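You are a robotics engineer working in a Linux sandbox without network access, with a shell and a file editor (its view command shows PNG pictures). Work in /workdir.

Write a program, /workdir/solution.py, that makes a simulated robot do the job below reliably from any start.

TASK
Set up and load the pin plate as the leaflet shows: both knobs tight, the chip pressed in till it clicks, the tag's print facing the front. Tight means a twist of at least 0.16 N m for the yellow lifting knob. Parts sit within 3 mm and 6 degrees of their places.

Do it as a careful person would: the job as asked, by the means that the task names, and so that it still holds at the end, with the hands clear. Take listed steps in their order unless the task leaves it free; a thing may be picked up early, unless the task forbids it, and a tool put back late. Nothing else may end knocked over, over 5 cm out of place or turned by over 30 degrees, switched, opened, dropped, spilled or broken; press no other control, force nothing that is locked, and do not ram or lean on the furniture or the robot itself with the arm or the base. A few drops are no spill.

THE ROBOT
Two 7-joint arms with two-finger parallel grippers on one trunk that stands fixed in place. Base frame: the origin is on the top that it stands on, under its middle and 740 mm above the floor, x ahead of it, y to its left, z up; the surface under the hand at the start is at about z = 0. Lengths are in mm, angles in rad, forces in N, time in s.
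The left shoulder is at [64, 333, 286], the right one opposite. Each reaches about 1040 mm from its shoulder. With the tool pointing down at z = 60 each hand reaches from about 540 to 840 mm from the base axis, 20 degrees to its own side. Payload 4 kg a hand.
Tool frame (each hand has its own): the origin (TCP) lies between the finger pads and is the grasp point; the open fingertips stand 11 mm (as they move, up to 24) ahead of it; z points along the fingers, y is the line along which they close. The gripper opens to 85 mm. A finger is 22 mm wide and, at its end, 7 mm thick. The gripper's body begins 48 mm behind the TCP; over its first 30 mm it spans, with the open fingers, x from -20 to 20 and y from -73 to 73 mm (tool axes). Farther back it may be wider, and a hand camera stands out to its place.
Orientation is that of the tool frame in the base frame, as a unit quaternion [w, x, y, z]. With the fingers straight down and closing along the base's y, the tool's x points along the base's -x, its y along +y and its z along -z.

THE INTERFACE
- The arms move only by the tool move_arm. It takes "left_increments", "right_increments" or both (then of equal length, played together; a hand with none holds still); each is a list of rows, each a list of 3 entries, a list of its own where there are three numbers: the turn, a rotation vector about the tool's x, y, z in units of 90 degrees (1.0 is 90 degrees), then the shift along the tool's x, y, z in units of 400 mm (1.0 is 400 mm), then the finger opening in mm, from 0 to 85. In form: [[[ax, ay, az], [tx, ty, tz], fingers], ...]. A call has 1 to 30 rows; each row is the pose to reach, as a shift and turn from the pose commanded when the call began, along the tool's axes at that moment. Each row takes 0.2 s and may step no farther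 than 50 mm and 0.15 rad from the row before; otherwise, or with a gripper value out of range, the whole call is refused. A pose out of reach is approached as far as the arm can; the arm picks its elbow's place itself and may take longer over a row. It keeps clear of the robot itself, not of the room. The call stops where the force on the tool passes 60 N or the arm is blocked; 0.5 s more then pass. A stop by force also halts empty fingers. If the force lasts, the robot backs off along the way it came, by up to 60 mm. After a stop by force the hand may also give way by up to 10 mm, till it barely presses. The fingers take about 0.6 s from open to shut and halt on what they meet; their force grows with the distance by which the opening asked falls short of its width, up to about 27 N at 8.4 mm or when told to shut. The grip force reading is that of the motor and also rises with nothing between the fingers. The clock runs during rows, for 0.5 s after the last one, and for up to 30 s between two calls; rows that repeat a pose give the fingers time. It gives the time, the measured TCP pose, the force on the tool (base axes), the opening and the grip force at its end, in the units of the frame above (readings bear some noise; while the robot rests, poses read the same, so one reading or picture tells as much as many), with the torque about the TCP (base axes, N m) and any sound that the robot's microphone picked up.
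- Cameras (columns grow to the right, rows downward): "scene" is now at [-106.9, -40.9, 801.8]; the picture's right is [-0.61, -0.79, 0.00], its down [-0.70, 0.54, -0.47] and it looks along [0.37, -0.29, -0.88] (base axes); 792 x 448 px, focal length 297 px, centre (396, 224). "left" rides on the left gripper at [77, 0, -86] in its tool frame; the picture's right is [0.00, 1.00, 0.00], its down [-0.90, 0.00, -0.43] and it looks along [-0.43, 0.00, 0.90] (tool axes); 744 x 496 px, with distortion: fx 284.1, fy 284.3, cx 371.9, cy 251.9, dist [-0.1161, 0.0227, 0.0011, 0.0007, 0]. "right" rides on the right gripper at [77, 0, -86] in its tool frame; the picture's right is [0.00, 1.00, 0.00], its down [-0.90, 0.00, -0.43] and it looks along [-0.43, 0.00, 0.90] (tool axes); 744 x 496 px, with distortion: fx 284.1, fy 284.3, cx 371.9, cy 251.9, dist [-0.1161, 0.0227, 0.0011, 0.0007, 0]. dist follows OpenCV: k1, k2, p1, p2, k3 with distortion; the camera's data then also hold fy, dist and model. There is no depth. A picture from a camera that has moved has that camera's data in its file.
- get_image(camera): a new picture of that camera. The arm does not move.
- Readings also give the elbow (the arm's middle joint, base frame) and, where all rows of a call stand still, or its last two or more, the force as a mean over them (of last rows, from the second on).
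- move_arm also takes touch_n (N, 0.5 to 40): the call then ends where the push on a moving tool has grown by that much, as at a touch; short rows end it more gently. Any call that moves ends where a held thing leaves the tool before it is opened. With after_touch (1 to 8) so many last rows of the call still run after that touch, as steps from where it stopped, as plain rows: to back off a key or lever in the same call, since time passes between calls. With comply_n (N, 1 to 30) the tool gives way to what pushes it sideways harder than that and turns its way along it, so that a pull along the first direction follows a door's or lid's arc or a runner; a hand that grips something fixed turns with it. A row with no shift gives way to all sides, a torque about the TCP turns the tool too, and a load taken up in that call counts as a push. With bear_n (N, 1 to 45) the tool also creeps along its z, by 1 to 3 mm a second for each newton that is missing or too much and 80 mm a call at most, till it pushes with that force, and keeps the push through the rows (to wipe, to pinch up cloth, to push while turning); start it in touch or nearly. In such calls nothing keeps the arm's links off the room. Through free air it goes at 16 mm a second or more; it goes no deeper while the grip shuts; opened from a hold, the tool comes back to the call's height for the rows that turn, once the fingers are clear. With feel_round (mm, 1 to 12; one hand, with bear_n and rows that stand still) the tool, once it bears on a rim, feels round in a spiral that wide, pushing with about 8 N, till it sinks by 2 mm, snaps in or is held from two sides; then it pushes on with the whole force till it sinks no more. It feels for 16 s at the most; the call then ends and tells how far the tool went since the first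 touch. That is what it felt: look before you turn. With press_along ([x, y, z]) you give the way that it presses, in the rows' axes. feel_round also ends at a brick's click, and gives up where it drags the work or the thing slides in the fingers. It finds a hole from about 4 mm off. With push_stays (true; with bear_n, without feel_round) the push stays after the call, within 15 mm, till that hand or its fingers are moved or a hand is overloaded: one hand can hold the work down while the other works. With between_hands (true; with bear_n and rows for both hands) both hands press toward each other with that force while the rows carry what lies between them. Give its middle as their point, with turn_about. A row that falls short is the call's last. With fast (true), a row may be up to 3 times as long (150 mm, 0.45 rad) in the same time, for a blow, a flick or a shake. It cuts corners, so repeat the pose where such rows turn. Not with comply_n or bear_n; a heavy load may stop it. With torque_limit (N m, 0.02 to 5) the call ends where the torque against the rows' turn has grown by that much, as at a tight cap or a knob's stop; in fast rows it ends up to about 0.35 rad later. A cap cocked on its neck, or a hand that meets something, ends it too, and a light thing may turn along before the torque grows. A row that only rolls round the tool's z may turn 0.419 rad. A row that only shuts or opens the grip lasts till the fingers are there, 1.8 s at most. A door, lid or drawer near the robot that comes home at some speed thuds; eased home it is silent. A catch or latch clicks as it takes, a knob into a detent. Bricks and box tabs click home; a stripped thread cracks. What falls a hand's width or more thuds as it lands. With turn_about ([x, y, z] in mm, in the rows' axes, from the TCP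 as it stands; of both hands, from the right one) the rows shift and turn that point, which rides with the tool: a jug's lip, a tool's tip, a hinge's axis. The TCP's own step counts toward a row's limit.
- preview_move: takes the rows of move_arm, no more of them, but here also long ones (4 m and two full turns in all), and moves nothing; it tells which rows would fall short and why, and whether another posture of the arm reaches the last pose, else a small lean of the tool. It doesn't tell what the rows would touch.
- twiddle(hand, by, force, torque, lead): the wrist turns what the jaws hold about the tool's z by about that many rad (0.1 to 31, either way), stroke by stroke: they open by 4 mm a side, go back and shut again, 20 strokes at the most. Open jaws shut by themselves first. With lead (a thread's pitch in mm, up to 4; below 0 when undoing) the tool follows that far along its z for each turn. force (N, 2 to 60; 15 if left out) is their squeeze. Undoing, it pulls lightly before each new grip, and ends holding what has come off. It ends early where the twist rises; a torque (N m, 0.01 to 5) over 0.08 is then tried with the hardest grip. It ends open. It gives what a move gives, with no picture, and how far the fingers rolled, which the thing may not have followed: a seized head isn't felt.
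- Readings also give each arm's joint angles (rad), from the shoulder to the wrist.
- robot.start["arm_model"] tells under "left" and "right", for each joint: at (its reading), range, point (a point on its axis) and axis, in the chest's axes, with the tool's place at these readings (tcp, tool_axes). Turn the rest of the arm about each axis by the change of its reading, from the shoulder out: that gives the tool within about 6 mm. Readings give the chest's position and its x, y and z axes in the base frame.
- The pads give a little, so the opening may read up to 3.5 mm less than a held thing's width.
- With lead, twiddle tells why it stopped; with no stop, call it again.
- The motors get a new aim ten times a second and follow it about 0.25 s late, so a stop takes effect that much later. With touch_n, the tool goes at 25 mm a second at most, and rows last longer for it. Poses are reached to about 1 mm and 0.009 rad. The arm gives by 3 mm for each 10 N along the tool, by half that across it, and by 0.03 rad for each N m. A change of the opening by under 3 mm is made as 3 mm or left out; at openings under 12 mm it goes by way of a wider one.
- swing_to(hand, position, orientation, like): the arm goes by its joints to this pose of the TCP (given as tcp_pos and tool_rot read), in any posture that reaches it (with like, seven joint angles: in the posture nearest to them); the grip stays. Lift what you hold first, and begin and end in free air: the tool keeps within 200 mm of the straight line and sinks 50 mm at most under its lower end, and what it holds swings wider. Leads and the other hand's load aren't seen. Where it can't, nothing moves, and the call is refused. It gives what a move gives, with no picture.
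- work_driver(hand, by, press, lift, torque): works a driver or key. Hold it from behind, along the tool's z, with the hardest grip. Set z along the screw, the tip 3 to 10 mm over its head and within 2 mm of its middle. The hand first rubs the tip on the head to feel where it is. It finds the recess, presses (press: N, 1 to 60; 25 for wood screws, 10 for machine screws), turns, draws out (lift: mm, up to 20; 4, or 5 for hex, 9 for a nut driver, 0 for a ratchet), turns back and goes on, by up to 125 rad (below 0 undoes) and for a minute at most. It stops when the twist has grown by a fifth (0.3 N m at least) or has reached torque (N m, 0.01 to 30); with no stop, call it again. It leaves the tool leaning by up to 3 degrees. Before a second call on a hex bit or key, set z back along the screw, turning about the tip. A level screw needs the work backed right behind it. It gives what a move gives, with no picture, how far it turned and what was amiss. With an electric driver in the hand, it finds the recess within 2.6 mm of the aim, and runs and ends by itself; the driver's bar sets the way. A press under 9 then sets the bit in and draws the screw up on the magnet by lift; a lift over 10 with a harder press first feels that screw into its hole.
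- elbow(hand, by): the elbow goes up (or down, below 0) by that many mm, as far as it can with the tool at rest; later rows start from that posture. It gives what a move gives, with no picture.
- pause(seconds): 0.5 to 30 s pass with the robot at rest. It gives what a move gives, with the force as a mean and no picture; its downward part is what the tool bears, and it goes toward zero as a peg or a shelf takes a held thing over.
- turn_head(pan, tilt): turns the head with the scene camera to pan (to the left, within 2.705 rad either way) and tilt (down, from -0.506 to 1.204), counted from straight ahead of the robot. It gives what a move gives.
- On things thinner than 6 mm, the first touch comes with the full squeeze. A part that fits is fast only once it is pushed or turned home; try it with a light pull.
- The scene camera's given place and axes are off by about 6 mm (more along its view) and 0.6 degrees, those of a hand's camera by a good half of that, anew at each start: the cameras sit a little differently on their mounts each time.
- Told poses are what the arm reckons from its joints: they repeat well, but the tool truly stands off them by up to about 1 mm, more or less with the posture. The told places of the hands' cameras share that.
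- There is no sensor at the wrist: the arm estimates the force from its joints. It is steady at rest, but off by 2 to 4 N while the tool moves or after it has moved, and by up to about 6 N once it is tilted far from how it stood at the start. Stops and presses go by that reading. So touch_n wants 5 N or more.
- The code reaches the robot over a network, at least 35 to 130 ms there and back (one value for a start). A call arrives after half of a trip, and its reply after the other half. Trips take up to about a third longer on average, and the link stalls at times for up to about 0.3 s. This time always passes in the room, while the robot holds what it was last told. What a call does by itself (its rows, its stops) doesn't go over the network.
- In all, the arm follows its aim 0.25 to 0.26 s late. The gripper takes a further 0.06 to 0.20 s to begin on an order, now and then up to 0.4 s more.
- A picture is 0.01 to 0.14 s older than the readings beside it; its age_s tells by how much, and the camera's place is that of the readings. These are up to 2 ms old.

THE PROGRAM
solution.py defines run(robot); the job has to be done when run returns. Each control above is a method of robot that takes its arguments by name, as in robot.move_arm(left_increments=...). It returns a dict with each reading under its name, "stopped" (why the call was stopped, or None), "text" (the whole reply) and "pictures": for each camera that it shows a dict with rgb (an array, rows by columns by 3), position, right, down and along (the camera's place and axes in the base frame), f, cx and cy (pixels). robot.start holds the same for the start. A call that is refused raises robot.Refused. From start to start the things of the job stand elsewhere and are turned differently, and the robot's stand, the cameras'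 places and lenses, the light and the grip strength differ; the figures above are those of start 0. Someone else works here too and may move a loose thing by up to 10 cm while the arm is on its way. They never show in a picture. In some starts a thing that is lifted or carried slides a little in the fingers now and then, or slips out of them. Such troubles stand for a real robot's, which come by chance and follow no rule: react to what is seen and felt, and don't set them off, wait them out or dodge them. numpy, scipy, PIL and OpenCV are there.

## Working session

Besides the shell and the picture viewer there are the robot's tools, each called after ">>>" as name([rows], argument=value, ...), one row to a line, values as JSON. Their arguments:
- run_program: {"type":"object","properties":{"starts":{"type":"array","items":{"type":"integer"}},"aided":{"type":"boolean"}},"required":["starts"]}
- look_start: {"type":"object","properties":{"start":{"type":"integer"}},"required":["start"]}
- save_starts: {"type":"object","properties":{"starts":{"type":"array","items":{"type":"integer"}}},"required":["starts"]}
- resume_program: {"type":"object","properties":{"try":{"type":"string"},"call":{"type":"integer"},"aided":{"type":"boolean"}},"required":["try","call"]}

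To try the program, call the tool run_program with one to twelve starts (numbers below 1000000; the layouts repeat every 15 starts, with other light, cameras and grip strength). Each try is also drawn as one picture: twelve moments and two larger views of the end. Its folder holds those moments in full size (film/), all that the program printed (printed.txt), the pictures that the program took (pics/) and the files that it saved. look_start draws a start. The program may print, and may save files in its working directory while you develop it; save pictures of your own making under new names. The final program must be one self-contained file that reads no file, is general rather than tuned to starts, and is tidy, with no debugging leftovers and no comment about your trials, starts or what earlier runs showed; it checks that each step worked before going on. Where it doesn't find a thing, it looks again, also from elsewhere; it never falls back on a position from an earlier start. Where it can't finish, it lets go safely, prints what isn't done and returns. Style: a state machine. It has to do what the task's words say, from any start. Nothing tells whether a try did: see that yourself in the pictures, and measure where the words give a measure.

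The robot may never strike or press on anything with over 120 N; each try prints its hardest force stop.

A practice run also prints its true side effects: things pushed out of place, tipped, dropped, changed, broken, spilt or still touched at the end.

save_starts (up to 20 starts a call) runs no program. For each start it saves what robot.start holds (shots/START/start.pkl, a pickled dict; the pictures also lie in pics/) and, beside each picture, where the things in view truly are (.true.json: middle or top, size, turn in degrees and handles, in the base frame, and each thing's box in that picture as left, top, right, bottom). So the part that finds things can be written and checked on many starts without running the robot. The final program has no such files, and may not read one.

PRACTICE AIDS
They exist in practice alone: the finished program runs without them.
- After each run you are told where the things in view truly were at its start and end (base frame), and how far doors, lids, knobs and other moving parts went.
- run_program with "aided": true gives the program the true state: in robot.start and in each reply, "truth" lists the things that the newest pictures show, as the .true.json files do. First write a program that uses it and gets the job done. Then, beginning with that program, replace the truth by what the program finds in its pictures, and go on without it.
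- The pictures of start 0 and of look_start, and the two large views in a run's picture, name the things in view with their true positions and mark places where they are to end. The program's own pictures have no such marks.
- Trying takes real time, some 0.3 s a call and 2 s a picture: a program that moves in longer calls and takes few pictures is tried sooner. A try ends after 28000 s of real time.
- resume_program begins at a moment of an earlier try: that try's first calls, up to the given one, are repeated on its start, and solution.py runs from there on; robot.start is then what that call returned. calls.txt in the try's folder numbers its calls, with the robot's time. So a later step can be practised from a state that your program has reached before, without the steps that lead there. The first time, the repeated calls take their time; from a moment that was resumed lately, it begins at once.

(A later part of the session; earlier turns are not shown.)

```bash
cd /workdir; cat src/44_parts.py src/46_bench.py; cat dev/rlib.py dev/lib.py dev/trace.py
```

```text
# ----------------------------------------- finding parts by their outlines

# How well an outline has to agree for a part to have stayed where it was put, to be seen, and to be certain.
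STAYED, SEEN, CERTAIN = 0.21, 0.33, 0.42
LEGIBLE = 0.75
COLOURS = {
    PIN: lambda red, blue, light: light < -0.55,
    TAG: lambda red, blue, light: (red < -0.28) & (blue < 0.18),
    CHIP: lambda red, blue, light: (blue > 0.47) & (light > -0.9),
    KNOB: lambda red, blue, light: (blue < -0.3) & (blue < -0.5 - 1.8 * red),
    BRASS: lambda red, blue, light: (blue < -0.2) & (blue > -0.65 - 1.8 * red),
    ALUMINIUM: lambda red, blue, light: (red < -0.1) & (blue > 0.15) & (blue < 0.45) & (light > -0.6),
}


def in_sight(points, eye, parts, margin):
    """Whether the line from each point to `eye` misses all the parts by a margin."""
    line = points + np.multiply.outer(np.arange(0, 140, 5), unit(eye - points))
    hidden = np.zeros(points.shape[:-1], bool)
    for part in parts:
        hidden |= part.contains(line, margin).any(0)
    return ~hidden


def outline(part, eye, plate):
    """The ends (n, 2, 3) of short pieces of the part's edges, as far as they are in sight from `eye`."""
    kind = part.kind
    if kind is TAG:
        corners = np.array(list(itertools.product((-1, 1), (-1, 1), (0, 1)))) * (kind.radius, TAG_WIDTH / 2, kind.length)
        lines = [(a, b) for a, b in itertools.combinations(corners, 2) if (a != b).sum() == 1]
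        chains = []
    else:
        x, y, _ = (eye - part.foot) @ part.frame
        aside = np.arccos(min(kind.radius / max(np.hypot(x, y), 1e-6), 1))
        lines = [(r * out + z * UP, next_r * out + next_z * UP)
                 for out in level(np.arctan2(y, x) + vec(-aside, aside))
                 for (z, r), (next_z, next_r) in zip(kind.profile, kind.profile[1:]) if next_z > z]
        chains = [r * level(np.linspace(0, 2 * np.pi, 25)) + z * UP for z, r in kind.profile]
    chains += [np.linspace(a, b, int(norm(b - a) / 3) + 2) for a, b in lines]
    ends = part.foot + np.concatenate([np.stack([chain[:-1], chain[1:]], 1) for chain in chains]) @ part.frame.T
    middles = ends.mean(1)
    sight = middles + unit(eye - middles) * vec(1.5, 3, 5, 8, 12, 18, 25, 35)[:, None, None]
    return ends[~part.contains(sight, -0.35).any(0) & ~plate.hides(middles, eye)]


def blanked(view, parts, plate):
    """A copy of the view in which these parts are blanked out."""
    cover = np.zeros_like(view.free)
    for part in parts:
        pixels = view.project(outline(part, view.origin, plate)).reshape(-1, 2)
        if len(pixels) and unit(part.middle - view.origin) @ view.axes[:, 2] > 0.4:
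            cv2.fillConvexPoly(cover, cv2.convexHull(pixels.round().astype(np.int32)), 1)
    rest = copy.copy(view)
    rest.free = view.free * (1 - cv2.dilate(cover, np.ones((5, 5), np.uint8)))
    rest.edges, rest.tints = view.edges * rest.free[..., None], view.tints
    return rest


def agreement(part, views, plate, motions=np.zeros((1, 6))):
    """How well (up to 1) the part's outline lies on edges in the views,
    after each small motion: a shift, and a turn about its middle."""
    total, weight = np.zeros(len(motions)), 30.0
    for view in views:
        u, v = view.project(part.middle)
        if not (0 < u < view.free.shape[1] and 0 < v < view.free.shape[0]):
            continue
        ends = outline(part, view.origin, plate)
        if not len(ends):
            continue
        middles = ends.mean(1)
        pixels = view.project(middles)
        du, dv = (view.project(ends[:, 1]) - view.project(ends[:, 0])).T
        length = np.hypot(du, dv) + 1e-6
        flows = [*np.eye(3), *(np.cross(axis, middles - part.middle) for axis in np.eye(3))]
        slopes = np.stack([view.project(middles + 0.01 * flow) - pixels for flow in flows]) / 0.01
        edges = cv2.remap(view.edges, (pixels + np.tensordot(motions, slopes, 1)).astype(np.float32), None, cv2.INTER_LINEAR)
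        total += edges[..., 0] @ ((dv ** 2 - du ** 2) / length) - edges[..., 1] @ (2 * du * dv / length)
        weight += length @ view.sample(middles[None])[1][0]
    return total / weight


def fit(part, views, plate, shifts, spin=np.zeros(3), passes=2):
    """Moves a part till its outline suits the views best: either way along each of the
    vectors `shifts`, and by the turn `spin`. Gives the part, and its agreement."""
    ways = np.array([(*shift, 0, 0, 0) for shift in shifts] + [(0, 0, 0, *spin)], float)
    step = min(1.3 * norm(view.origin - part.middle) / view.focal[0] for view in views)
    for last in np.arange(passes) == 1:
        counts = np.ceil((norm(ways[:, :3]) + norm(ways[:, 3:]) * part.kind.length / 2) / step).astype(int)
        shares = itertools.product(*(np.arange(-count, count + 1) / max(count, 1) for count in counts))
        motions = np.array(list(shares)) @ ways
        scores = agreement(part, views, plate, motions)
        weights = np.maximum(scores - scores.max() + 0.08 * last + 1e-9, 0)
        part = part.moved(*np.average(motions, 0, weights).reshape(2, 3))
        ways, step = 2.5 * ways / np.maximum(counts, 2.5)[:, None], step / 2.5
    return part, scores.max()


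def fit_resting(part, views, plate, reach, passes=2):
    """Fits a part that may slide and turn on the top that it rests on."""
    round_from_above = part.kind is not TAG and part.on_end and not part.leaning
    return fit(part, views, plate, reach * np.eye(3)[:2], UP * (0.0 if round_from_above else 0.13), passes)


def fit_free(part, views, plate, spreads=(6, 6, 4, 3, 2, 1.5, 1, 0.5)):
    """Fits a part that may be askew in any way, by random motions of these sizes in turn."""
    kind, random = part.kind, np.random.default_rng(0)
    for spread in spreads:
        motions = random.normal(0, spread, (1000, 6)) * random.uniform(0, 1, (1000, 1)) * np.repeat((1, 2 / kind.length), 3)
        scores = agreement(part, views, plate, motions)
        part = part.moved(*motions[scores.argmax()].reshape(2, 3))
    if kind is TAG:
        return part, scores.max()
    x, y, z = -part.axis if len(kind.profile) == 2 and part.axis[2] < 0 else part.axis
    tilt = np.arctan2(np.hypot(x, y), z)
    square = np.round(tilt / (np.pi / 2)) * np.pi / 2
    frame = about(2, np.arctan2(y, x)) @ about(1, square if abs(tilt - square) < 4 / kind.length else tilt)
    return centred(kind, part.middle, frame), scores.max()


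def above_floor(part, plate):
    return part.middle[2] > plate.floor(part.middle) + part.kind.radius - 2.5


def second_look(part, score, views, plate):
    """The part as it was fitted or, where that suits the views clearly better, askew."""
    if score > 0.5 and not part.lying:
        return part
    propped = [part.moved(10 * UP, 0.45 * way) for way in level(HEADINGS[::6]) if part.lying]
    askew, better = max((fit_free(guess, views, plate) for guess in [part, *propped]), key=lambda find: find[1])
    plausible = norm(askew.middle - part.middle) < 0.35 * part.kind.length and above_floor(askew, plate)
    return askew if askew.tilt > 0.12 and plausible and better > max(score + 0.06, CERTAIN) else part


def resting(kind, lying):
    """The ways that a part can rest on a flat top: the height of its middle, and its frames."""
    ends = (0.0, np.pi) if len(kind.profile) > 2 else (0.0,)
    headings = np.arange(0, np.pi, np.pi / 12) if lying or kind is TAG else (0.0,)
    frames = [about(2, heading) @ about(1, end - lying * np.pi / 2) for heading in headings for end in ends]
    return kind.radius if lying else kind.length / 2, frames


def share(views, plate, points, colour, doubt=0.0):
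    """Of the views that show each point, and `doubt` more, the share in which it has a colour."""
    votes, count = 0.0, doubt
    for view in views:
        tints, shown = view.sample(points, view.tints)
        shown &= ~plate.hides(points, view.origin)
        votes, count = votes + shown * colour(*np.moveaxis(tints, -1, 0)), count + shown
    return (votes / np.maximum(count, 2)).astype(np.float32)


def seeds(kind, height, views, plate, bench):
    """Places where the middle of such a part may be at this height over the floor, the likeliest first."""
    points = bench.points + (plate.floor(bench.points) + height)[..., None] * UP
    votes = share(views, plate, points + max(height - 5, 0) * UP, COLOURS[kind])
    core = cv2.blur(votes, (max(int(kind.radius / MAP_STEP), 2),) * 2)
    rank = core + cv2.GaussianBlur(votes, (0, 0), 6 / MAP_STEP) - 0.5 * cv2.GaussianBlur(votes, (0, 0), 30 / MAP_STEP)
    rank[(core < 0.55) | ~bench.open] = 0
    while rank.max() > 0:
        i, j = np.unravel_index(rank.argmax(), rank.shape)
        cv2.circle(rank, (int(j), int(i)), int(13 / MAP_STEP), 0, -1)
        yield points[i, j]


def overlap(a, b):
    return a.contains(b.balls()[:, :3], 0.5 * b.kind.radius).any()


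def best_pose(kind, spot, views, plate, postures):
    """The resting pose near a spot that suits the views best, and its agreement."""
    finds = []
    for height, frames in (resting(kind, lying) for lying in postures):
        middle = vec(*spot[:2], plate.floor(spot) + height)
        finds += [fit(centred(kind, middle, frame), views, plate, 9 * np.eye(3)[:2], passes=1)
                  for frame in frames]
    return max(finds, key=lambda find: find[1])


def search(kind, count, views, plate, bench, known):
    """Up to `count` parts of a kind that rest on the bench, the plate or a rack, besides those known."""
    views, finds = [blanked(view, known, plate) for view in views], []
    for lying, most in ((False, 400), (True, 100)):
        for seed in itertools.islice(seeds(kind, resting(kind, lying)[0], views, plate, bench), most):
            certain = [part for part, score in finds if score > CERTAIN]
            if len(certain) >= count:
                break
            if any(part.contains(seed, 4) for part in known + certain):
                continue
            part, score = best_pose(kind, seed, views, plate, [lying])
            if score > 0.75 * SEEN and not any(overlap(other, part) for other in known + certain):
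                finds.append(fit_resting(best_pose(kind, part.middle, views, plate, [False, True])[0], views, plate, 2))
    parts = []
    for part, score in sorted(finds, key=lambda find: -find[1]):
        if score > SEEN and len(parts) < count and not any(overlap(other, part) for other in known + parts):
            parts.append(second_look(part, score, views, plate))
    return parts


def blobs(kind, views, plate, bench):
    """Places at any height where the views agree on a lump of the kind's colour, the likeliest first."""
    steps = vec(5, MAP_STEP, MAP_STEP)
    points = bench.points + np.arange(3, 100, steps[0])[:, None, None, None] * UP
    votes = np.stack([share(views, plate, layer, COLOURS[kind], 3) ** 3 for layer in points])
    votes *= bench.open & (points[..., 2] > plate.floor(bench.points))
    size = max(0.7 * kind.radius, 4)
    rank = gaussian_filter(votes, size / steps, mode="constant") - 2 * gaussian_filter(votes, 3 * size / steps, mode="constant")
    tops = (rank == maximum_filter(rank, 7)) & (rank > 0.02)
    return points[tops][np.argsort(-rank[tops])]


def search_askew(kind, views, plate, bench, known):
    """A part that leans on something or lies on top of other parts: a list of one, or of none."""
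    views, finds = [blanked(view, known, plate) for view in views], []
    for spot in blobs(kind, views, plate, bench)[:6]:
        near = sorted(views, key=lambda view: norm(view.origin - spot))[:8]
        rough = [fit_free(centred(kind, spot, frame), near, plate, (8, 6, 4)) for frame in Rotation.random(60, 0).as_matrix()]
        fine = [fit_free(part, views, plate) for part, _ in sorted(rough, key=lambda find: -find[1])[:4]]
        finds += [(part, score) for part, score in fine
                  if score > SEEN and above_floor(part, plate) and not any(overlap(other, part) for other in known)]
        if any(score > CERTAIN for _, score in finds):
            break
    return [part for part, _ in sorted(finds, key=lambda find: -find[1])[:1]]


def lettering(tag, views, plate):
    """How well (up to 1) the tag's front matches its two lines of white print, in the view that matches best."""
    y, z = np.meshgrid(np.arange(-20, 20.5), np.arange(4, 44.5))
    points = tag.foot + np.stack([np.full_like(y, TAG.radius), y, z], -1) @ tag.frame.T
    printed = (np.abs(z - 37) < 4.5) & (np.abs(y) < 19) | (np.abs(z - 25) < 4.5) & (np.abs(y) < 12)
    matches = [0.0]
    for view in views:
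        tints, shown = view.sample(points, view.tints)
        shown &= ~plate.hides(points, view.origin)
        white, green = gaussian_filter(tints[..., 0] + tints[..., 2], 1.5), COLOURS[TAG](*np.moveaxis(tints, -1, 0))
        if unit(view.origin - tag.middle) @ tag.frame[:, 0] < 0.2 or shown.mean() < 0.65:
            continue
        if green[shown & ~printed].mean() > 0.6 and white[shown & printed].mean() > white[shown & ~printed].mean() + 0.1:
            matches.append(np.corrcoef(white[shown], gaussian_filter(1.0 * printed, 1.5)[shown])[0, 1])
    return max(matches)


def read_tag(tag, views, plate):
    """The tag with its frame set by its print, as far as the views show that."""
    turns = [about(2, a) @ about(0, b) for a in (0, np.pi) for b in np.arange(4) * np.pi / 2]
    variants = [tag.moved(np.zeros(3), tag.frame @ turn_of(t)) for t in turns]
    scores = [lettering(variant, views, plate) for variant in variants]
    if max(scores) > LEGIBLE:
        return variants[np.argmax(scores)]
    return variants[4] if tag.frame[2, 0] > 0.8 else tag


# ------------------------------------------------ the bench and the leaflet

MAP_STEP = 2.0
LEAFLET_LEAN, LEAFLET_LENGTH = np.radians(27), 320.0


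def wooden(red, blue, light):
    return (np.abs(red) < 0.09) & (np.abs(blue) < 0.14) & (light > -0.8)


def leaflet_box(edge, yaw, half_width):
    """The leaflet as a box that leans back from the middle of its lower edge."""
    axes = about(2, yaw) @ about(1, -LEAFLET_LEAN)
    return edge + axes @ vec(-70, 0, LEAFLET_LENGTH / 2), (70, half_width, LEAFLET_LENGTH / 2), axes


class Bench:
    """A map of the bench top: where a part may be, where it is bare, and where the leaflet stands."""

    def __init__(self, views, plate, columns):
        self.points = grid(*WORK_AREA, MAP_STEP, plate.origin[2])
        wood = share(views, plate, self.points, wooden)
        top = np.zeros(wood.shape, np.uint8)
        solid = cv2.erode((wood > 0.4).astype(np.uint8), np.ones((3, 3), np.uint8))
        cv2.fillConvexPoly(top, cv2.convexHull(cv2.findNonZero(solid)), 1)
        self.open = top > 0
        for column in columns:
            self.open &= norm(self.points[..., :2] - column[:2]) > 48
        self.leaflet = self._find_leaflet(wood > 0.15)
        if self.leaflet:
            edge, yaw, half_width = self.leaflet
            local = (self.points - edge) @ about(2, yaw)
            self.open &= (local[..., 0] > 0) | (np.abs(local[..., 1]) > half_width)
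        bare = np.pad((wood > 0.4) & self.open & (plate.floor(self.points) == plate.origin[2]), 1).astype(np.uint8)
        self.room = MAP_STEP * cv2.distanceTransform(cv2.medianBlur(bare, 5) * np.pad(top, 1), cv2.DIST_L2, 5)[1:-1, 1:-1]

    def _find_leaflet(self, wood):
        """The longest straight border with wood before it and none behind: its middle, yaw and half length."""
        middle = self.points[0, wood.shape[1] // 2]
        best = 200.0, None
        for yaw in np.radians(np.arange(-20, 20.5, 0.5)):
            strip = middle + grid((0, -600), (220, 600), MAP_STEP, 0.0) @ about(2, yaw).T
            cells = np.moveaxis((strip[..., :2] - WORK_AREA[0]) / MAP_STEP, -1, 0)
            seen = map_coordinates(wood.astype(np.float32), cells, order=1, cval=1.0)
            border = (seen[4:] - seen[:-4]) * (cells[0, :-4] > 0)
            row = border.sum(-1).argmax()
            if MAP_STEP * border[row].sum() > best[0]:
                runs, _ = label(cv2.blur(seen[max(row - 3, 0)][None], (5, 1))[0] < 0.5)
                along = strip[row + 2, runs == np.bincount(runs, border[row] * (runs > 0)).argmax()]
                best = MAP_STEP * border[row].sum(), (along.mean(0), yaw, norm(along[-1] - along[0]) / 2 + 8)
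        return best[1]

    def bare_spots(self, parts):
        """Roomy places, well apart, to set a part down on."""
        room = self.room.copy()
        for part in parts:
            room = np.minimum(room, norm(self.points[..., :2] - part.middle[:2]) - part.kind.length / 2).astype(np.float32)
        spots = []
        while room.max() > 38:
            i, j = np.unravel_index(room.argmax(), room.shape)
            cv2.circle(room, (int(j), int(i)), int(70 / MAP_STEP), 0, -1)
            spots.append(self.points[i, j])
        return spots


exec(open('/workdir/dev/lib.py').read())
import re
BYNAME={k.name:k for k in KINDS}
NAMES={'nest pin':PIN,'green order tag':TAG,'blue data chip':CHIP,'yellow lifting knob':KNOB,'brass billet':BRASS,'aluminium billet':ALUMINIUM}
def surveys(run):
    """per survey: picture numbers, last call number"""
    out=[];on=False
    for l in open('/workdir/runs/%s/log.txt'%run):
        if l.startswith('SURVEY'): out.append([[],0]);on=True
        elif l[0]!=' ' : on=False
        elif on:
            m=re.match(r'\s+(\d+) t\d+ picture (\d+)',l)
            if m: out[-1][0].append(int(m[2]));out[-1][1]=int(m[1])
    return out
def load_job(run,call):
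    """the job as of the last choose before that call"""
    st=pickle.load(open('/workdir/shots/0/start.pkl','rb'))
    J=Job(types.SimpleNamespace(start=st));c=J.cell
    fs=sorted(glob.glob('/workdir/runs/%s/state*.pkl'%run));prev=[f for f in fs if int(f[-8:-4])<call]
    s=pickle.load(open(prev[-1] if prev else fs[0],'rb'))
    c.plate=Plate(*s['plate']);c.mounts=s['mounts'];c.bench=Bench.__new__(Bench);c.bench.__dict__.update(s['bench'])
    if prev:
        c.parts=[Part(BYNAME[k],f,m) for k,f,m in s['parts']];G=leaflet_goals(c.plate)
        for k,f,done,i in s['goals']:
            g=min(G,key=lambda g:norm(g.place.foot-f));g.done=done;g.part=None if i is None else c.parts[i];J.goals.append(g)
    def setq(h,q):
        p,a=h.arm.forward(q);c.readings[h.side+'_joint angles']=q;c.readings[h.side+'_tcp_pos']=p[7]
    for h in c.hands.values(): setq(h,c.parking[h.side]);h.swing=(lambda q,h=h:setq(h,q));h.grip=lambda o:0
    return J
def joints_at(run):
    Q={};out={}
    for l in open('/workdir/runs/%s/log.txt'%run):
        m=re.match(r'\s+\d+ t\d+ \w+ ([lr]) .* q \[([^\]]*)\]',l)
        if m: Q[{'l':'left','r':'right'}[m[1]]]=[float(x) for x in m[2].split()]
        m=re.match(r'\s+(\d+) t\d+ picture (\d+)',l)
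        if m: out[int(m[2])]=dict(Q)
    return out
def load_views(run,ids,c):
    V=[];T={};JQ=joints_at(run)
    for i in ids:
        s,p,h,t=pickle.load(open('/workdir/runs/%s/p%03d.pkl'%(run,i),'rb'))
        V.append(c.anchor(mkview(p,h,s,c.mounts[s],JQ[i])))
        t=t or [];t=t['things'] if isinstance(t,dict) else t
        for o in t:
            if o['name'] in NAMES: T[(o['name'],*o['centre'])]=o
    return V,list(T.values())
def crop(v,p,r,size):
    u=v.project(p);d=norm(p-v.origin);s=r*v.focal[0]/d
    M=np.float32([[2*s/size,0,u[0]-s],[0,2*s/size,u[1]-s]])
    return cv2.warpAffine(v.rgb,M,(size,size),flags=cv2.INTER_CUBIC|cv2.WARP_INVERSE_MAP)
import glob,pickle,sys,time,types
exec(compile(''.join(open(f).read() for f in sorted(glob.glob('/workdir/src/*.py'))),'/workdir/solution_src.py','exec'))
open('/workdir/solution_src.py','w').write(''.join(open(f).read() for f in sorted(glob.glob('/workdir/src/*.py'))))
np.set_printoptions(precision=2,suppress=True,linewidth=200)
def shots(n):
    return pickle.load(open(glob.glob('/workdir/runs/00[78]_start%d/shots.pkl'%(n+15))[0],'rb'))
def save(f,im): cv2.imwrite('/workdir/pics/'+f,np.clip(im,0,255).astype(np.uint8)[...,::-1] if im.ndim==3 else np.clip(im,0,255).astype(np.uint8))
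def tile(ims,cols):
    h=max(i.shape[0] for i in ims);w=max(i.shape[1] for i in ims)
    W=np.zeros((h*((len(ims)+cols-1)//cols),w*cols,3),np.float32)
    for k,i in enumerate(ims):
        if i.ndim==2: i=np.dstack([i]*3)
        W[k//cols*h:k//cols*h+i.shape[0],k%cols*w:k%cols*w+i.shape[1]]=i
    return W
_ST=pickle.load(open('/workdir/shots/0/start.pkl','rb'));ARMS={s:Arm(_ST,s) for s in SIDES}
def mkview(p,h,side,mount,Q={}):
    hb=hand_balls(h.opening);B=[np.c_[carry(hb,h.pos,h.axes),hb[:,3]]]
    for s,a in ARMS.items():
        B.append([(*a.shoulder[:2],z,50) for z in range(110,320,30)])
        if s in Q: B.append(np.c_[a.balls(np.array(Q[s]))])
    return View(p,side,mount,np.concatenate(B))


# ======== development tracing (not part of the final program)
import pickle, time, types
np.set_printoptions(precision=2, suppress=True, linewidth=250)
LOG = open('log.txt', 'a')
COUNT = [0]
def log(*a):
    print(*a, file=LOG, flush=True)
_print = print
def print(*a, **k):
    _print(*a, **k)
    if 'file' not in k: log('PRINT', *a)
def lean_of(ax): return np.degrees(np.arcsin(ax[2,0])),np.degrees(np.arctan2(ax[0,1],-ax[1,1]))
def show(t):
    return '%s %s%s->%s%s %s c%.1f open%.0f pick(l%.0f h%.0f) place(l%.0f h%.0f) foot%s'%(t.part.kind.name,t.part.middle.round(1),'' if t.part.upright else 'L' if abs(t.part.axis[2])<.5 else 'U',t.goal.place.middle.round(1),'' if t.goal.step else ' RELAY'+('' if t.goal.place.upright else ' lying'),t.pick.hand.side,t.cost,t.opening,*lean_of(t.pick.axes),*lean_of(t.place.axes),t.grasp.part.foot)
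TRUTH = [None]
def truth_near(p, d=45):
    t = TRUTH[0] or []; t = t['things'] if isinstance(t, dict) else t
    return [(o['name'], o['centre'], o['tilt'], o['yaw']) for o in t if norm(np.array(o['centre']) - p) < d and 'plate' not in o['name'] and 'rack' not in o['name']]
_call = Hand.call
def call(self, control, **a):
    r = _call(self, control, **a); COUNT[0] += 1
    if 'truth' in r: TRUTH[0] = r['truth']
    opts = {k: v for k, v in a.items() if k in ('touch_n', 'bear_n', 'feel_round', 'torque_limit')}
    rows = a.get(self.side + '_increments')
    extra = [l for l in r['text'].split('\n') if l and not l.startswith(('stopped', 'left_', 'right_', 'chest', 'head', 'clock', 'truth', 'left joints', 'right joints'))]
    if control == 'get_image':
        p = r['pictures'][self.side]
        log('    %d t%.0f picture %d' % (COUNT[0], self.readings['clock'], len(PICS)), self.side, 'truth', truth_near(self.pos - 20 * UP, 90) if len(truth_near(self.pos - 20 * UP, 90)) < 3 else '...')
        PICS.append(1)
        pickle.dump((self.side, p, types.SimpleNamespace(pos=self.pos, axes=self.axes, opening=self.opening, side=self.side), r.get('truth')), open('p%03d.pkl' % (len(PICS) - 1), 'wb'))
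    else:
        log('    %d t%.0f' % (COUNT[0], r['clock']), control[:5], self.side[0], len(rows) if rows else '', opts or '', 'pos', self.pos, 'F', self.force, 'T', np.array(self._read('ft_torque')), 'op', self.opening, 'gf', self._read('gripper_force'), 'q', self.joints if control == 'swing_to' or opts else '', r['stopped'] or '', ' | '.join(extra)[:300])
    return r
PICS = []
Hand.call = call
def traced(name):
    f = getattr(Job, name)
    def g(self):
        t0 = time.process_time()
        log(name.upper() + (' ' + show(self.move) if name == 'fetch' else ''))
        try:
            return f(self)
        finally:
            if name == 'survey':
                log('  plate', self.cell.plate, self.cell.mounts, self.cell.bench and self.cell.bench.leaflet)
                log('  parts', [(p.kind.name[:3], p.middle.round().astype(int).tolist(), round(p.axis[2])) for p in self.cell.parts])
                log('  done', [int(g.done) for g in self.goals], 'cpu %.1f' % (time.process_time() - t0))
            if name == 'choose':
                c = self.cell
                pickle.dump(dict(plate=(c.plate.origin, c.plate.yaw), mounts=c.mounts, bench=c.bench.__dict__, parts=[(p.kind.name, p.foot, p.frame) for p in c.parts],
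                    goals=[(g.place.kind.name, g.place.foot, g.done, c.parts.index(g.part) if g.part else None) for g in self.goals]), open('state%04d.pkl' % COUNT[0], 'wb'))
    g.__name__ = name
    setattr(Job, name, g)
for _n in 'survey choose fetch lift carry seat thread release drag press tighten recover leave'.split():
    if hasattr(Job, _n): traced(_n)
_bias = Cell.bias
def bias(self, hand, point):
    b = _bias(self, hand, point); log('  bias', b, 'at', point); return b
Cell.bias = bias
_sp = Job._sight_part
def sight_part(self, views, reach):
    was = self.move.part.middle
    try:
        return _sp(self, views, reach)
    finally:
        p = self.move.part
        log('  sighted', p.middle, 'moved', p.middle - was, 'score %.2f' % fit_resting(p, views[-1:], self.cell.plate, 1)[1], truth_near(was, 20))
Job._sight_part = sight_part
_sg = Job._sighting
def sighting(self, goal, views):
    r = _sg(self, goal, views)
    if len(views) == 1 or r[1] > 0.2: log('  sighting', goal.place.kind.name, goal.place.middle, 'score %.2f' % r[1], r[0].middle - goal.place.middle, truth_near(goal.place.middle, 20) if len(views) == 1 else '')
    return r
Job._sighting = sighting
_can = Hand.can_roll
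def can_roll(self, angle):
    COUNT[0] += 1
    r = _can(self, angle); log('    %d preview' % COUNT[0], angle, r); return r
Hand.can_roll = can_roll
BYNAME = {k.name: k for k in KINDS}
def restore(robot, run_name, call, state=None):
    st = pickle.load(open('/workdir/shots/0/start.pkl', 'rb'))
    r = robot.pause(seconds=0.5); COUNT[0] = call + 1
    st.update(r)
    try: robot.start = st
    except Exception: robot.start.update(st)
    J = Job(robot); c = J.cell
    s = pickle.load(open('/workdir/runs/%s/state%04d.pkl' % (run_name, state or call), 'rb'))
    c.plate = Plate(*s['plate']); c.mounts = s['mounts']; c.bench = Bench.__new__(Bench); c.bench.__dict__.update(s['bench'])
    c.parts = [Part(BYNAME[k], f, m) for k, f, m in s['parts']]
    G = leaflet_goals(c.plate)
    for k, f, done, i in s['goals']:
        g = min(G, key=lambda g: norm(g.place.foot - f)); g.done = done; g.part = None if i is None else c.parts[i]; J.goals.append(g)
    return J
def steps(J, state, until):
    while state and not until(state):
        try: state = state()
        except Setback as e:
            print(state.__name__, e); J.setbacks += 1; state = J.recover if J.setbacks < 3 else None
    return state
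```

```bash
cd /workdir; cat src/50_cell.py src/30_hand.py
```

```text
# ------------------------------------------- the robot, and what it knows

CAMERA = vec(77, 0, -86)
# A camera's place, and the tool's heading and lean in degrees.
PARKING = {"right": ((120, -770, 420), 270, 0), "left": ((330, 400, 420), 180, 0)}
LOOKOUTS = {
    "right": (((80, -660, 400), 180, 5), ((50, -570, 380), 250, 0), ((340, -400, 330), 350, 0),
              ((350, -230, 330), 20, -10), ((330, -480, 250), 300, -10), ((290, -700, 390), 330, 0)),
    "left": (((130, -110, 380), 180, 5), ((230, -280, 300), 230, 20), ((310, -60, 390), 330, 5)),
}
LEANS = np.radians(np.arange(-180, 180, 11.25))
TIP_LEANS = np.radians(np.arange(-40, 41, 5))
STROKE = np.pi


@dataclass
class Station:
    """A tool pose at a part or its place, and the posture that is `rise` above it."""
    cost: float
    hand: Hand
    pos: np.ndarray
    axes: np.ndarray
    rise: float
    above: np.ndarray

    def cost_from(self, q):
        return self.cost + travel_cost(q, self.above)

    def resembles(self, other):
        return self.hand is other.hand and norm(self.pos - other.pos) < 25 and np.trace(self.axes.T @ other.axes) > 2.85


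@dataclass
class Transfer:
    """One hand's way to take a part to a goal in one grip."""
    cost: float
    part: Part
    goal: Goal
    grasp: Grasp
    opening: float
    pick: Station
    place: Station
    setbacks: int = 0

    @property
    def gripped(self):
        return max(self.grasp.width - 4, 1) < self.pick.hand.opening < self.grasp.width + 2.5


@dataclass
class Drag:
    """A way to move a part along with the shut fingertips: on top of a round one, or behind a tag."""
    part: Part
    station: Station
    shift: np.ndarray


class Cell:
    """The two arms, and the room as last seen."""

    def __init__(self, robot):
        self.readings = dict(robot.start)
        self.hands = {side: Hand(robot, self.readings, side) for side in SIDES}
        self.mounts = {side: np.zeros(6) for side in SIDES}
        self.plate, self.bench = None, None
        self.parts, self.shunned, self.drags, self.tried, self.holds = [], [], [], [], {}
        self.random = np.random.default_rng(0)
        self.parking = {side: self.viewpoint(hand, *PARKING[side], alone=True) for side, hand in self.hands.items()}

    def partner(self, hand):
        return self.hands[SIDES[1 - SIDES.index(hand.side)]]

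    @property
    def travel_height(self):
        return max([60.0] + [part.span[1] for part in self.parts]) + 18

    def planner(self, hand, without=None, other=None):
        """A planner for one arm, with the other arm in the posture `other`."""
        columns, fixtures, things = Obstacles(), Obstacles(), Obstacles()
        for shoulder in (each.arm.shoulder for each in self.hands.values()):
            columns.capsule(shoulder * (1, 1, 0), shoulder, COLUMN_RADIUS)
        fixtures.box((70, 0, -50), (360, 1000, 50), np.eye(3))
        # The robot's mast and head, the wall, and the neighbouring job.
        things.post((0, 0), 52, 85)
        things.box((15, 0, 95), (68, 35, 22), np.eye(3))
        things.capsule((0, 0, 100), (-150, 0, 740), 35)
        things.capsule((-130, 0, 790), (-130, 0, 790), 110)
        things.box((-390, 0, 500), (100, 1500, 1000), np.eye(3))
        things.box((70, 600, 0), (360, 600 - WORK_AREA[1][1], 150), np.eye(3))
        # Until the leaflet is found, the whole back of the bench is kept clear for it.
        things.box(*leaflet_box(*(self.bench and self.bench.leaflet or (vec(30, -400, 0), 0.0, 500))))
        if self.plate:
            for middle, half, top in BLOCKS:
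                fixtures.box(self.plate.at(middle, 0), (*half, top), about(2, self.plate.yaw))
        for part in self.parts:
            if part is not without:
                part.block(things)
        if other is not None:
            for capsule in self.partner(hand).capsules(other):
                things.capsule(*capsule)
        return Planner(hand.arm, columns, fixtures, things, self.travel_height)

    # ---- going places

    def go(self, hand, q, balls, load=None):
        planner = self.planner(hand, load, self.partner(hand).joints)
        path = load and planner.path(hand.joints, q, balls, True) or planner.path(hand.joints, q, balls, False)
        if not path:
            raise Setback(f"the {hand.side} arm has no clear way")
        for posture in path:
            hand.swing(posture)

    def viewpoint(self, hand, camera, heading, lean, alone=False):
        """An easy posture that has the hand's camera at a place, or None."""
        offsets = vec(-30, -20, -10, 0, 10, 20, 30)
        axes = tool_axes(np.radians(heading + offsets), np.radians(np.full(len(offsets), lean)))
        planner = self.planner(hand, other=None if alone else self.partner(hand).joints)
        cost, pose, q = planner.postures(vec(*camera) - axes @ CAMERA, axes, hand_balls(85))
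        cost = cost + travel_cost(q, hand.joints) + 0.1 * np.maximum(np.abs(offsets[pose]) - 10, 0)
        easy = (q[:, 5] > 0) & (planner.link_gap(q) > 15) if len(q) else []
        return q[easy][cost[easy].argmin()] if np.any(easy) else None

    def park(self, hand):
        q = self.parking[hand.side]
        if norm(hand.arm.forward(q)[0][7] - hand.pos) > 10:
            self.go(hand, q, hand_balls(hand.opening))

    def arrive(self, station, opening):
        """Brings an empty hand over a station, with the other arm out of the way."""
        hand = station.hand
        self.park(self.partner(hand))
        hand.grip(opening)
        self.go(hand, station.above, hand_balls(opening))

    # ---- looking

    def picture(self, hand):
        """A view with its camera where the arm reckons it, so that what it shows is right for that arm."""
        picture = hand.call("get_image", camera=hand.side)["pictures"][hand.side]
        return View(picture, hand.side, self.mounts[hand.side], np.r_[hand.balls(), self.partner(hand).balls()])

    def anchor(self, view):
        """Places a view's camera by those of the plate's holes that no part hides."""
        holes = self.plate.at(PLATE_HOLES[:, :2], PLATE_HOLES[:, 2])
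        view.holes = spot_holes(view, self.plate, PLATE_HOLES[in_sight(holes, view.origin, self.parts, 7)], 3.0)
        settle(view, self.plate, self.mounts[view.side])
        return view

    def bias(self, hand, point):
        """How far the arm's own reckoning of a point on the plate is off, as its camera shows."""
        view = self.picture(hand)
        origin, axes = view.origin, view.axes
        self.anchor(view)
        return origin + axes @ view.axes.T @ (point - view.origin) - point

    def look_around(self, stray, focus):
        """Views of the whole work area, from places up to `stray` away
        from the usual lookouts, and from close around `focus` if it is given."""
        views = []
        for side, first in zip(SIDES, (0, 45)):
            hand = self.hands[side]
            self.park(self.partner(hand))
            hand.grip(85)
            headings = range(first, 360, 90) if focus is not None else ()
            close = [(vec(*focus[:2], 220) + 85 * level(np.radians(heading)), heading, 0) for heading in headings]
            for camera, heading, lean in [*LOOKOUTS[side], *close]:
                away = stray * self.random.uniform(-1, 1, (6, 4)) * np.linspace(1, 0, 6)[:, None]
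                options = (self.viewpoint(hand, camera + off[:3] * (1, 1, 0.4), heading + 0.6 * off[3], lean) for off in away)
                q = next((q for q in options if q is not None), None)
                if q is not None:
                    self.go(hand, q, hand_balls(85))
                    views.append(self.picture(hand))
        if not self.plate:
            self._find_plate(views)
        for view in views:
            view.correct(self.mounts[view.side])
            self.anchor(view)
        self.bench = Bench(views, self.plate, [np.zeros(3), self.hands["right"].arm.root])
        return views

    def _find_plate(self, views):
        matches = [(match_plate(view), len(view.holes[0])) for view in views]
        plate, holes = max(matches, key=lambda match: match[1], default=(None, 0))
        if not holes:
            raise Setback("the plate is not in sight")
        plate, mounts = calibrate(views, plate, self.mounts)
        for view in views:
            view.correct(mounts[view.side])
            view.holes = spot_holes(view, plate, PLATE_HOLES, 3.0)
        if min(sum(len(view.holes[0]) for view in views if view.side == side) for side in SIDES) < 30:
            raise Setback("too few of the plate's holes are in sight")
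        self.plate, self.mounts = calibrate(views, plate, mounts)

    # ---- planning the work

    def stations(self, hand, part, pos, axes, balls, rise, roll=0.0):
        """The ways to have a hand at any of these poses at a part, with the other arm parked.
        Those that resemble one which has failed cost more."""
        planner = self.planner(hand, part, self.parking[self.partner(hand).side])
        stations = [Station(cost, hand, pos[pose], axes[pose], rise, q)
                    for cost, pose, q in zip(*planner.postures(pos, axes, balls, rise, roll))]
        for station in stations:
            station.cost += 3 * sum(station.resembles(other) for other in self.shunned)
        return stations

    def tip_stations(self, part, point, width, opening, leans=(0.0,), roll=0.0):
        """The ways to bring either hand's fingertips, as they stand at `width`, down to a point at a part; the easiest first."""
        options = []
        for hand, lean in itertools.product(self.hands.values(), leans):
            axes = tool_axes(HEADINGS, np.full(len(HEADINGS), lean))
            pos = point - axes @ vec(-PAD_HALF_WIDTH * np.sign(lean), 0, fingertip(width))
            for station in self.stations(hand, part, pos, axes, hand_balls(opening), self.travel_height + 4 - point[2], roll):
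                options.append((station.cost_from(hand.joints) + 4 * abs(lean), station))
        return [station for _, station in sorted(options, key=lambda option: option[0])]

    def holding(self, hand, without, grasp, opening, spot, roll=0.0):
        """The stations at which a hand would hold a part at a spot. They are kept in `holds` till the room changes."""
        key = hand, without, opening, roll, *np.r_[grasp.part.foot, grasp.part.frame.flat, spot.foot, spot.frame.flat].round(2)
        if key not in self.holds:
            balls = np.r_[hand_balls(opening), hand_balls(grasp.width)]
            lowest = (spot.balls()[:, 2] - spot.balls()[:, 3]).min()
            self.holds[key] = self.stations(hand, without, *grasp.poses(spot), balls, self.travel_height + 2 - lowest, roll)
        return self.holds[key]

    def grasps(self, part, goal, cramped):
        """The holds that suit a part both where it is and at a goal."""
        stands = (part, self.plate.floor(part.middle)), (goal.entry if goal.screwed else goal.place, goal.ground)
        if part.leaning and part.kind is not TAG and goal.depth > 5:
            return []
        # A tag is taken by its edges if it lies or is to be laid down, and else by its faces.
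        by_faces = not (part.lying or goal.place.lying)
        headings = vec(0, np.pi) + np.pi / 2 * by_faces if part.kind is TAG else (0.0,)
        frames = [tool_axes(heading, lean).T for lean in ([0.0] if goal.screwed else LEANS) for heading in headings]
        if cramped and not part.on_end:
            frames += [tool_axes(0.0, lean).T @ about(0, end) for lean in LEANS for end in (-np.pi / 2, np.pi / 2)]
        return [grasp for frame in frames for grasp in make_grasps(part.kind, frame, stands, cramped)]

    def plan(self, parts, goal, cramped=False):
        """The easiest transfer of any of these parts to a goal in one grip, or None."""
        offers = []
        for part in parts:
            for grasp, play in itertools.product(self.grasps(part, goal, cramped), (12, 6, 4) if cramped else (12, 6)):
                leans = vec(*(grasp.poses(spot)[1][0, 2, 0] for spot in (part, goal.entry)))
                handicap = 0.6 * np.abs(leans).sum() + 1.5 * max(-leans[0], 0) + 0.15 * grasp.shy + 0.15 * (12 - play)
                offers += [(handicap, part, grasp, grasp.width + play, hand) for hand in self.hands.values()]
        best, least = None, np.inf
        for handicap, part, grasp, opening, hand in sorted(offers, key=lambda offer: offer[0]):
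            if handicap + 0.5 > least:
                break
            if len(parts) == 1 and not self.holding(hand, part, grasp, opening, part):
                continue
            in_the_way = part if norm(part.middle - goal.place.middle) < 100 else None
            places = self.holding(hand, in_the_way, grasp, opening, goal.entry, goal.screwed * STROKE / 2)
            hopeful = places and handicap + 0.5 + min(place.cost for place in places) < least
            picks = hopeful and self.holding(hand, part, grasp, opening, part)
            if not picks:
                continue
            starts, ends = (np.array([station.above for station in stations]) for stations in (picks, places))
            costs = np.add.outer([pick.cost_from(hand.joints) for pick in picks], [place.cost for place in places])
            costs += handicap + travel_cost(starts[:, None], ends)
            if costs.min() < least:
                i, j = np.unravel_index(costs.argmin(), costs.shape)
                best, least = Transfer(costs.min(), part, goal, grasp, opening, picks[i], places[j]), costs.min()
        return best

    def halts(self, part, upright):
        """Free places where a part can be left, upright or on its side: in a rack, or on the bench, well in reach.
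        It is not laid down again at any of the `tried` places."""
        kind, root = part.kind, self.hands["right"].arm.root
        others = [other for other in self.parts if other is not part]
        for rack in rack_places(self.plate):
            if rack.place.kind is kind and not any(overlap(rack.place, other) for other in others):
                if upright:
                    yield rack
                elif kind is TAG:
                    for side in (-np.pi / 2, np.pi / 2):
                        yield Goal(0, rack.place.moved(UP, side * rack.place.frame[:, 0]), rack.ground)
        if upright and kind is TAG:
            return
        tipped = about(1, -np.copysign(np.pi / 2, part.frame[2, 0]))
        frames, height = ([np.eye(3)], kind.length / 2) if upright else (about(2, np.arange(4) * np.pi / 2) @ tipped, kind.radius)
        spots = self.bench.bare_spots(others if upright else others + self.tried)
        spots.sort(key=lambda spot: abs(norm(spot - root) - 330) + 0.6 * abs(spot[0] - 220))
        for spot, frame in itertools.product(spots[:8], frames):
            yield Goal(0, centred(kind, spot + height * UP, frame), spot[2])

    @contextmanager
    def supposing(self, part, *instead):
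        """Lets plans be made as if the part were elsewhere, or gone."""
        kept = self.parts, self.holds
        self.parts, self.holds = [other for other in self.parts if other is not part] + list(instead), {}
        try:
            yield
        finally:
            self.parts, self.holds = kept

    def relay(self, part, goal):
        """The first of up to three transfers that bring a part to a goal, or None."""
        def leads_on(halt, goals):
            with self.supposing(part, halt.place):
                return any(self.plan([halt.place], onward) for onward in goals)

        stands = list(itertools.islice((halt for halt in self.halts(part, True) if leads_on(halt, [goal])), 4))
        sides = list(self.halts(part, False)) if stands else []
        for cramped, halt in itertools.product((False, True), stands + sides):
            first = self.plan([part], halt, cramped)
            if first and (halt in stands or leads_on(halt, [goal, *stands])):
                return first
        return None

    def ways_out(self, part, planner):
        """Level shifts that would leave a lying part with more room around it, the best first.
        None goes the way of an earlier drag that left it where it was."""
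        cloud = grid(part.middle - 56, part.middle + 56, 2.0, part.middle[2]).reshape(-1, 3)
        below = cloud * (1, 1, 0) + (part.middle[2] - part.kind.radius + 1.5) * UP
        body, around = below[part.contains(cloud, -1.0)], below[part.contains(cloud, 18)]
        shares = np.linspace(0, 1, 13)[:, None, None]

        def crowd(shift):
            """How hemmed in the part is once it has moved so far: by things around it, and by the arm's column."""
            column = planner.columns.gap((part.middle + shift)[None], 0.0)
            return planner.solid(around + shift).mean() + 0.003 * max(70 - column, 0)

        failed = [unit(drag.shift) for drag in self.drags if norm(drag.part.middle - part.middle) < 5]
        ways = [way for way in level(HEADINGS) if all(way @ other < 0.9 for other in failed)]
        options, now = [], crowd(np.zeros(3))
        for length, way in itertools.product((14, 28, 42, 56, 80), ways):
            # A round part rolls, and so follows only half of what the fingers do across it.
            shift = length * way
            across = (shift - part.axis * (part.axis @ shift)) * (1, 1, 0) * (part.kind is not TAG)
            moved, end = shift - across / 2, part.middle + shift
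            inside = (end > CARRY_SPACE[0]).all() and (end < CARRY_SPACE[1]).all()
            cost = crowd(moved) + 0.0003 * length
            if norm(across) < 15 and inside and self.plate.floor(end) == self.plate.floor(part.middle) and cost < now - 0.01:
                touching = planner.solid(body + shares * moved).sum(-1)
                options += [(cost, shift)] * int(touching.max() <= touching[0])
        return [shift for _, shift in sorted(options, key=lambda option: option[0])]

    def drag(self, part):
        """The best drag that the fingers have room for, or None."""
        planner, stations = self.planner(self.hands["right"], part), None
        for shift in self.ways_out(part, planner)[:15] if part.lying else ():
            if part.kind is TAG:
                back = unit(-shift) * (((part.balls()[:, :3] - part.middle) @ unit(-shift)).max() + 20)
                point = vec(*(part.middle + back)[:2], self.plate.floor(part.middle) + 1.5)
                stations, shift = self.tip_stations(None, point, 0, 0, TIP_LEANS[::2]), shift + 8 * unit(shift)
            elif stations is None:
                stations = self.tip_stations(part, vec(*part.middle[:2], part.span[1]), 0, 0, TIP_LEANS)
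            for station in stations[:200]:
                if planner.fits(np.linspace(station.pos, station.pos + shift, 13), station.axes, hand_balls(0)).all():
                    return Drag(part, station, shift)
        return None

    def make_room(self, part, goal, movable):
        """A transfer that takes away one of the `movable` parts which keeps the fingers from this one, or None."""
        near = sorted(movable, key=lambda other: norm(other.middle - part.middle) - other.kind.radius)
        for other in [other for other in near if other is not part and norm(other.middle - part.middle) < 90][:4]:
            with self.supposing(other):
                helps = self.relay(part, goal)
            for halt in self.halts(other, True) if helps else ():
                transfer = norm(halt.place.middle - part.middle) > 100 and self.plan([other], halt)
                if transfer:
                    return transfer
        return None


# ------------------------------------------------------------------ motion

class Hand:
    """One arm of the robot, moved by absolute tool poses."""

    def __init__(self, robot, readings, side):
        self.robot, self.readings, self.side = robot, readings, side
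        self.arm = Arm(robot.start, side)
        self.asked = min(self.opening, 85.0)
        self.aim = self.pos, self.axes
        self.heard = ""

    def _read(self, name):
        return self.readings[f"{self.side}_{name}"]

    @property
    def pos(self):
        return np.array(self._read("tcp_pos"), float)

    @property
    def axes(self):
        return Rotation.from_quat(np.roll(self._read("tool_rot"), -1)).as_matrix()

    @property
    def joints(self):
        return np.array(self._read("joint angles"), float)

    @property
    def force(self):
        return np.array(self._read("contact_force"), float)

    @property
    def opening(self):
        return float(self._read("opening"))

    @property
    def twist(self):
        """The torque against turning clockwise, seen from above."""
        return float(self._read("ft_torque")[2])

    def call(self, control, **arguments):
        try:
            reply = getattr(self.robot, control)(**arguments)
        except self.robot.Refused as refusal:
            raise Setback(f"{control} was refused: {refusal}") from refusal
        self.readings.update(reply)
        self.heard += str(reply.get("heard", ""))
        return reply

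    def rows(self, poses):
        pos, axes = self.aim
        return [[(turn_of(axes.T @ a) / (np.pi / 2)).tolist(), (axes.T @ (p - pos) / 400).tolist(), self.asked]
                for p, a in poses]

    def follow(self, poses, **options):
        """Passes through tool poses, one row each. Rows count from the pose last
        commanded, so `aim` has to keep step with that."""
        start = self.aim[0]
        reply = self.call("move_arm", **{f"{self.side}_increments": self.rows(poses)}, **options)
        self.aim = poses[-1]
        if "row's line" in (reply["stopped"] or ""):
            way = unit(poses[-1][0] - start)
            self.aim = start + way * (way @ (self.pos - start)), poses[-1][1]
        elif reply["stopped"] or "bear_n" in options or "out of reach" in reply["text"]:
            self.aim = self.pos, self.axes
        return reply

    def line(self, pos=None, axes=None, step=30.0):
        """Poses on a straight way from the present aim; what is left out stays as it is."""
        start, frame = self.aim
        shift = np.zeros(3) if pos is None else pos - start
        spin = np.zeros(3) if axes is None else turn_of(axes @ frame.T)
        count = int(min(max(norm(shift) / step, norm(spin) / 0.12) + 1, 28))
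        return [(start + share * shift, turn(share * spin) @ frame) for share in np.arange(1, count + 1) / count]

    def move(self, pos=None, axes=None, step=30.0):
        self._expect_no_stop(self.follow(self.line(pos, axes, step)))

    def touch(self, pos, axes=None, force=8.0):
        """Goes gently toward a pose. True if it met something on the way."""
        reply = self.follow(self.line(pos, axes, 4.0), touch_n=force)
        if "row's line" in (reply["stopped"] or ""):
            return True
        self._expect_no_stop(reply)
        return False

    def bear_down(self, force, rows, **options):
        """Presses straight down for some rows. Gives why the call stopped, if it did."""
        down = (self.aim[1].T @ -UP).tolist()
        return self.follow([self.aim] * rows, bear_n=force, press_along=down, **options)["stopped"]

    def push(self, most):
        """Presses straight down by small steps, giving way to the side, till something
        snaps or the force passes `most`. Then it eases off where it stands."""
        for _ in range(20):
            if "snap" in self.heard or self.force[2] > most:
                break
            self.move(self.aim[0] + 0.25 * self.force * (1, 1, 0) - 2 * UP)
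        self.move(self.pos)

    def follows(self, *shifts):
        """How far the last of these shifts truly moves the hand. It then goes back the way it came."""
        start = self.pos
        for shift in shifts:
            before = self.pos
            self.move(start + shift, step=2)
        moved = norm(self.pos - before)
        self.move(start + shifts[0], step=2)
        self.move(start, step=2)
        return moved

    def rolling(self, angle, sink=0.0):
        """Poses that roll an upright tool clockwise as seen from above, and lower it by `sink`."""
        pos, axes = self.aim
        shares = np.linspace(0, 1, int(abs(angle) / 0.4) + 2)[1:]
        return [(pos - share * sink * UP, axes @ about(2, share * angle)) for share in shares]

    def roll(self, angle, sink=0.0):
        self._expect_no_stop(self.follow(self.rolling(angle, sink)))

    def can_roll(self, angle):
        reply = self.robot.preview_move(**{f"{self.side}_increments": self.rows(self.rolling(angle))})
        return "every row is in reach" in reply["text"]

    def grip(self, opening):
        self.asked = float(np.clip(opening, 0, 85))
        self.follow([self.aim] * 2)

    def _expect_no_stop(self, reply):
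        if reply["stopped"] or "out of reach" in reply["text"]:
            raise Setback(f"the {self.side} arm fell short: {reply['stopped'] or 'out of reach'}")

    def swing(self, q, splits=4):
        """Goes straight to a posture; in halves where the robot refuses the whole, or
        where the tool would swing so wide or so low that it would choose a way of its own."""
        way = self.arm.forward(np.linspace(self.joints, q, 21))[0][:, 7]
        wide = segment_gap(way, way[0], way[-1]).max() > 110 or way[:, 2].min() < way[[0, -1], 2].min() - 25
        if (wide and splits) or not self._swung(q):
            if not splits:
                raise Setback(f"the {self.side} arm may not swing there")
            self.swing((self.joints + q) / 2, splits - 1)
            self.swing(q, splits - 1)

    def _swung(self, q):
        joints, axes = self.arm.forward(q)
        try:
            reply = self.call("swing_to", hand=self.side, position=joints[7].tolist(), like=q.tolist(),
                              orientation=np.roll(Rotation.from_matrix(axes).as_quat(), 1).tolist())
        except Setback:
            return False
        miss = np.inf if reply["stopped"] else norm(self.pos - joints[7])
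        self.aim = (joints[7], axes) if miss < 3 else (self.pos, self.axes)
        if miss > 15:
            raise Setback(f"the {self.side} arm did not arrive: {reply['stopped']}")
        return True

    def balls(self):
        """Balls (x, y, z, radius) that cover the column, the arm and the hand as they stand."""
        column = [(*self.arm.shoulder[:2], z, 50) for z in range(110, 320, 30)]
        hand = hand_balls(self.opening)
        return np.r_[column, np.c_[self.arm.balls(self.joints)], np.c_[carry(hand, self.pos, self.axes), hand[:, 3]]]

    def capsules(self, q):
        """The arm in a posture, as an obstacle for the other one."""
        p, axes = self.arm.forward(q)
        camera = p[7] + axes @ vec(70, 0, -130)
        return [(p[1], p[3], 70), (p[3], p[5], LINK_RADIUS), (p[5], p[6], 65), (p[6], p[7], 90), (camera, camera, 65)]
```

```bash
cd /workdir; ls runs/036_start100; cat runs/036_start100/printed.txt; ls runs/036_start100/pics | wc -l; ls runs/036_start100/pics | grep png | head -40 | tr '\n' ' '; cat runs/036_start100/pics/758_right.json; sed -n 595,605p runs/036_start100/calls.txt | cut -c1-200;  sed -n 750,830p runs/036_start100/calls.txt | cut -c1-160
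```

```text
calls.txt
film
film.png
pics
printed.txt
solution.py
A knob is tight: it holds against 0.33 N m.
carry: the left arm did not arrive: stopped (left hand): the held thing left the tool; the commanded pose is now the measured one
A knob is tight: it holds against 0.34 N m.
The pin plate is set up and loaded.
834
000_left.png 000_right.png 000_scene.png 005_right.png 008_right.png 010_right.png 013_right.png 015_right.png 018_right.png 023_left.png 025_left.png 028_left.png 034_right.png 036_right.png 046_right.png 053_right.png 057_right.png 059_right.png 069_right.png 076_right.png 080_right.png 082_right.png 091_right.png 1000_right.png 1002_right.png 1004_right.png 1008_left.png 1010_left.png 1012_left.png 1017_right.png 1019_right.png 1026_right.png 1038_right.png 1041_right.png 1043_right.png 1045_right.png 1047_right.png 1049_right.png 1051_right.png 1055_left.png {"position": [80.0, -660.6, 400.4], "right": [-0.1749, 0.9846, -0.001], "down": [0.9227, 0.1642, 0.3488], "along": [0.3436, 0.0601, -0.9372], "f": 284.1, "cx": 371.9, "cy": 251.9, "fy": 284.3, "dist": [-0.1161, 0.0227, 0.0011, 0.0007, 0], "model": "radial", "age_s": 0.086}595 1126.0 s move_arm
596 1126.9 s move_arm
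597 1128.1 s move_arm
598 1129.4 s move_arm
599 1130.6 s move_arm
600 1131.7 s move_arm
601 1131.8 s get_image
602 1133.0 s move_arm
603 1139.9 s swing_to
604 1141.3 s swing_to
605 1141.5 s get_image
750 1391.2 s get_image
751 1395.2 s swing_to
752 1395.3 s get_image
753 1399.1 s swing_to
754 1399.2 s get_image
755 1401.7 s swing_to
756 1401.8 s get_image
757 1404.6 s swing_to
758 1404.7 s get_image
759 1407.7 s swing_to
760 1407.9 s get_image
761 1410.9 s swing_to
762 1412.0 s move_arm
763 1418.0 s swing_to
764 1418.1 s get_image
765 1420.4 s swing_to
766 1420.5 s get_image
767 1426.8 s swing_to
768 1427.0 s get_image
769 1440.8 s swing_to
770 1442.5 s move_arm
771 1445.0 s swing_to
772 1445.2 s get_image
773 1446.3 s move_arm
774 1446.4 s get_image
775 1447.3 s move_arm
776 1450.2 s move_arm
777 1451.7 s move_arm
778 1452.9 s move_arm
779 1454.1 s move_arm
780 1455.8 s swing_to
781 1456.0 s get_image
782 1456.8 s move_arm
783 1461.4 s move_arm
784 1462.5 s move_arm
785 1463.5 s move_arm
786 1464.9 s move_arm
787 1466.0 s move_arm
788 1467.0 s move_arm
789 1473.2 s move_arm
790 1474.5 s move_arm
791 1475.7 s move_arm
792 1476.7 s move_arm
793 1476.8 s get_image
794 1478.9 s move_arm
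795 1484.6 s swing_to
796 1484.8 s get_image
797 1488.7 s swing_to
798 1488.9 s get_image
799 1492.6 s swing_to
800 1492.8 s get_image
801 1495.2 s swing_to
802 1495.4 s get_image
803 1497.9 s swing_to
804 1498.0 s get_image
805 1501.0 s swing_to
806 1501.2 s get_image
807 1504.2 s swing_to
808 1505.2 s move_arm
809 1511.2 s swing_to
810 1511.3 s get_image
811 1513.8 s swing_to
812 1513.9 s get_image
813 1520.2 s swing_to
814 1520.3 s get_image
815 1534.0 s swing_to
816 1535.7 s move_arm
817 1538.2 s swing_to
818 1538.4 s get_image
819 1539.5 s move_arm
820 1539.6 s get_image
821 1540.5 s move_arm
822 1543.3 s move_arm
823 1544.8 s move_arm
824 1546.0 s move_arm
825 1547.2 s move_arm
826 1548.8 s swing_to
827 1548.9 s get_image
828 1549.8 s move_arm
829 1554.4 s move_arm
830 1555.5 s move_arm
```

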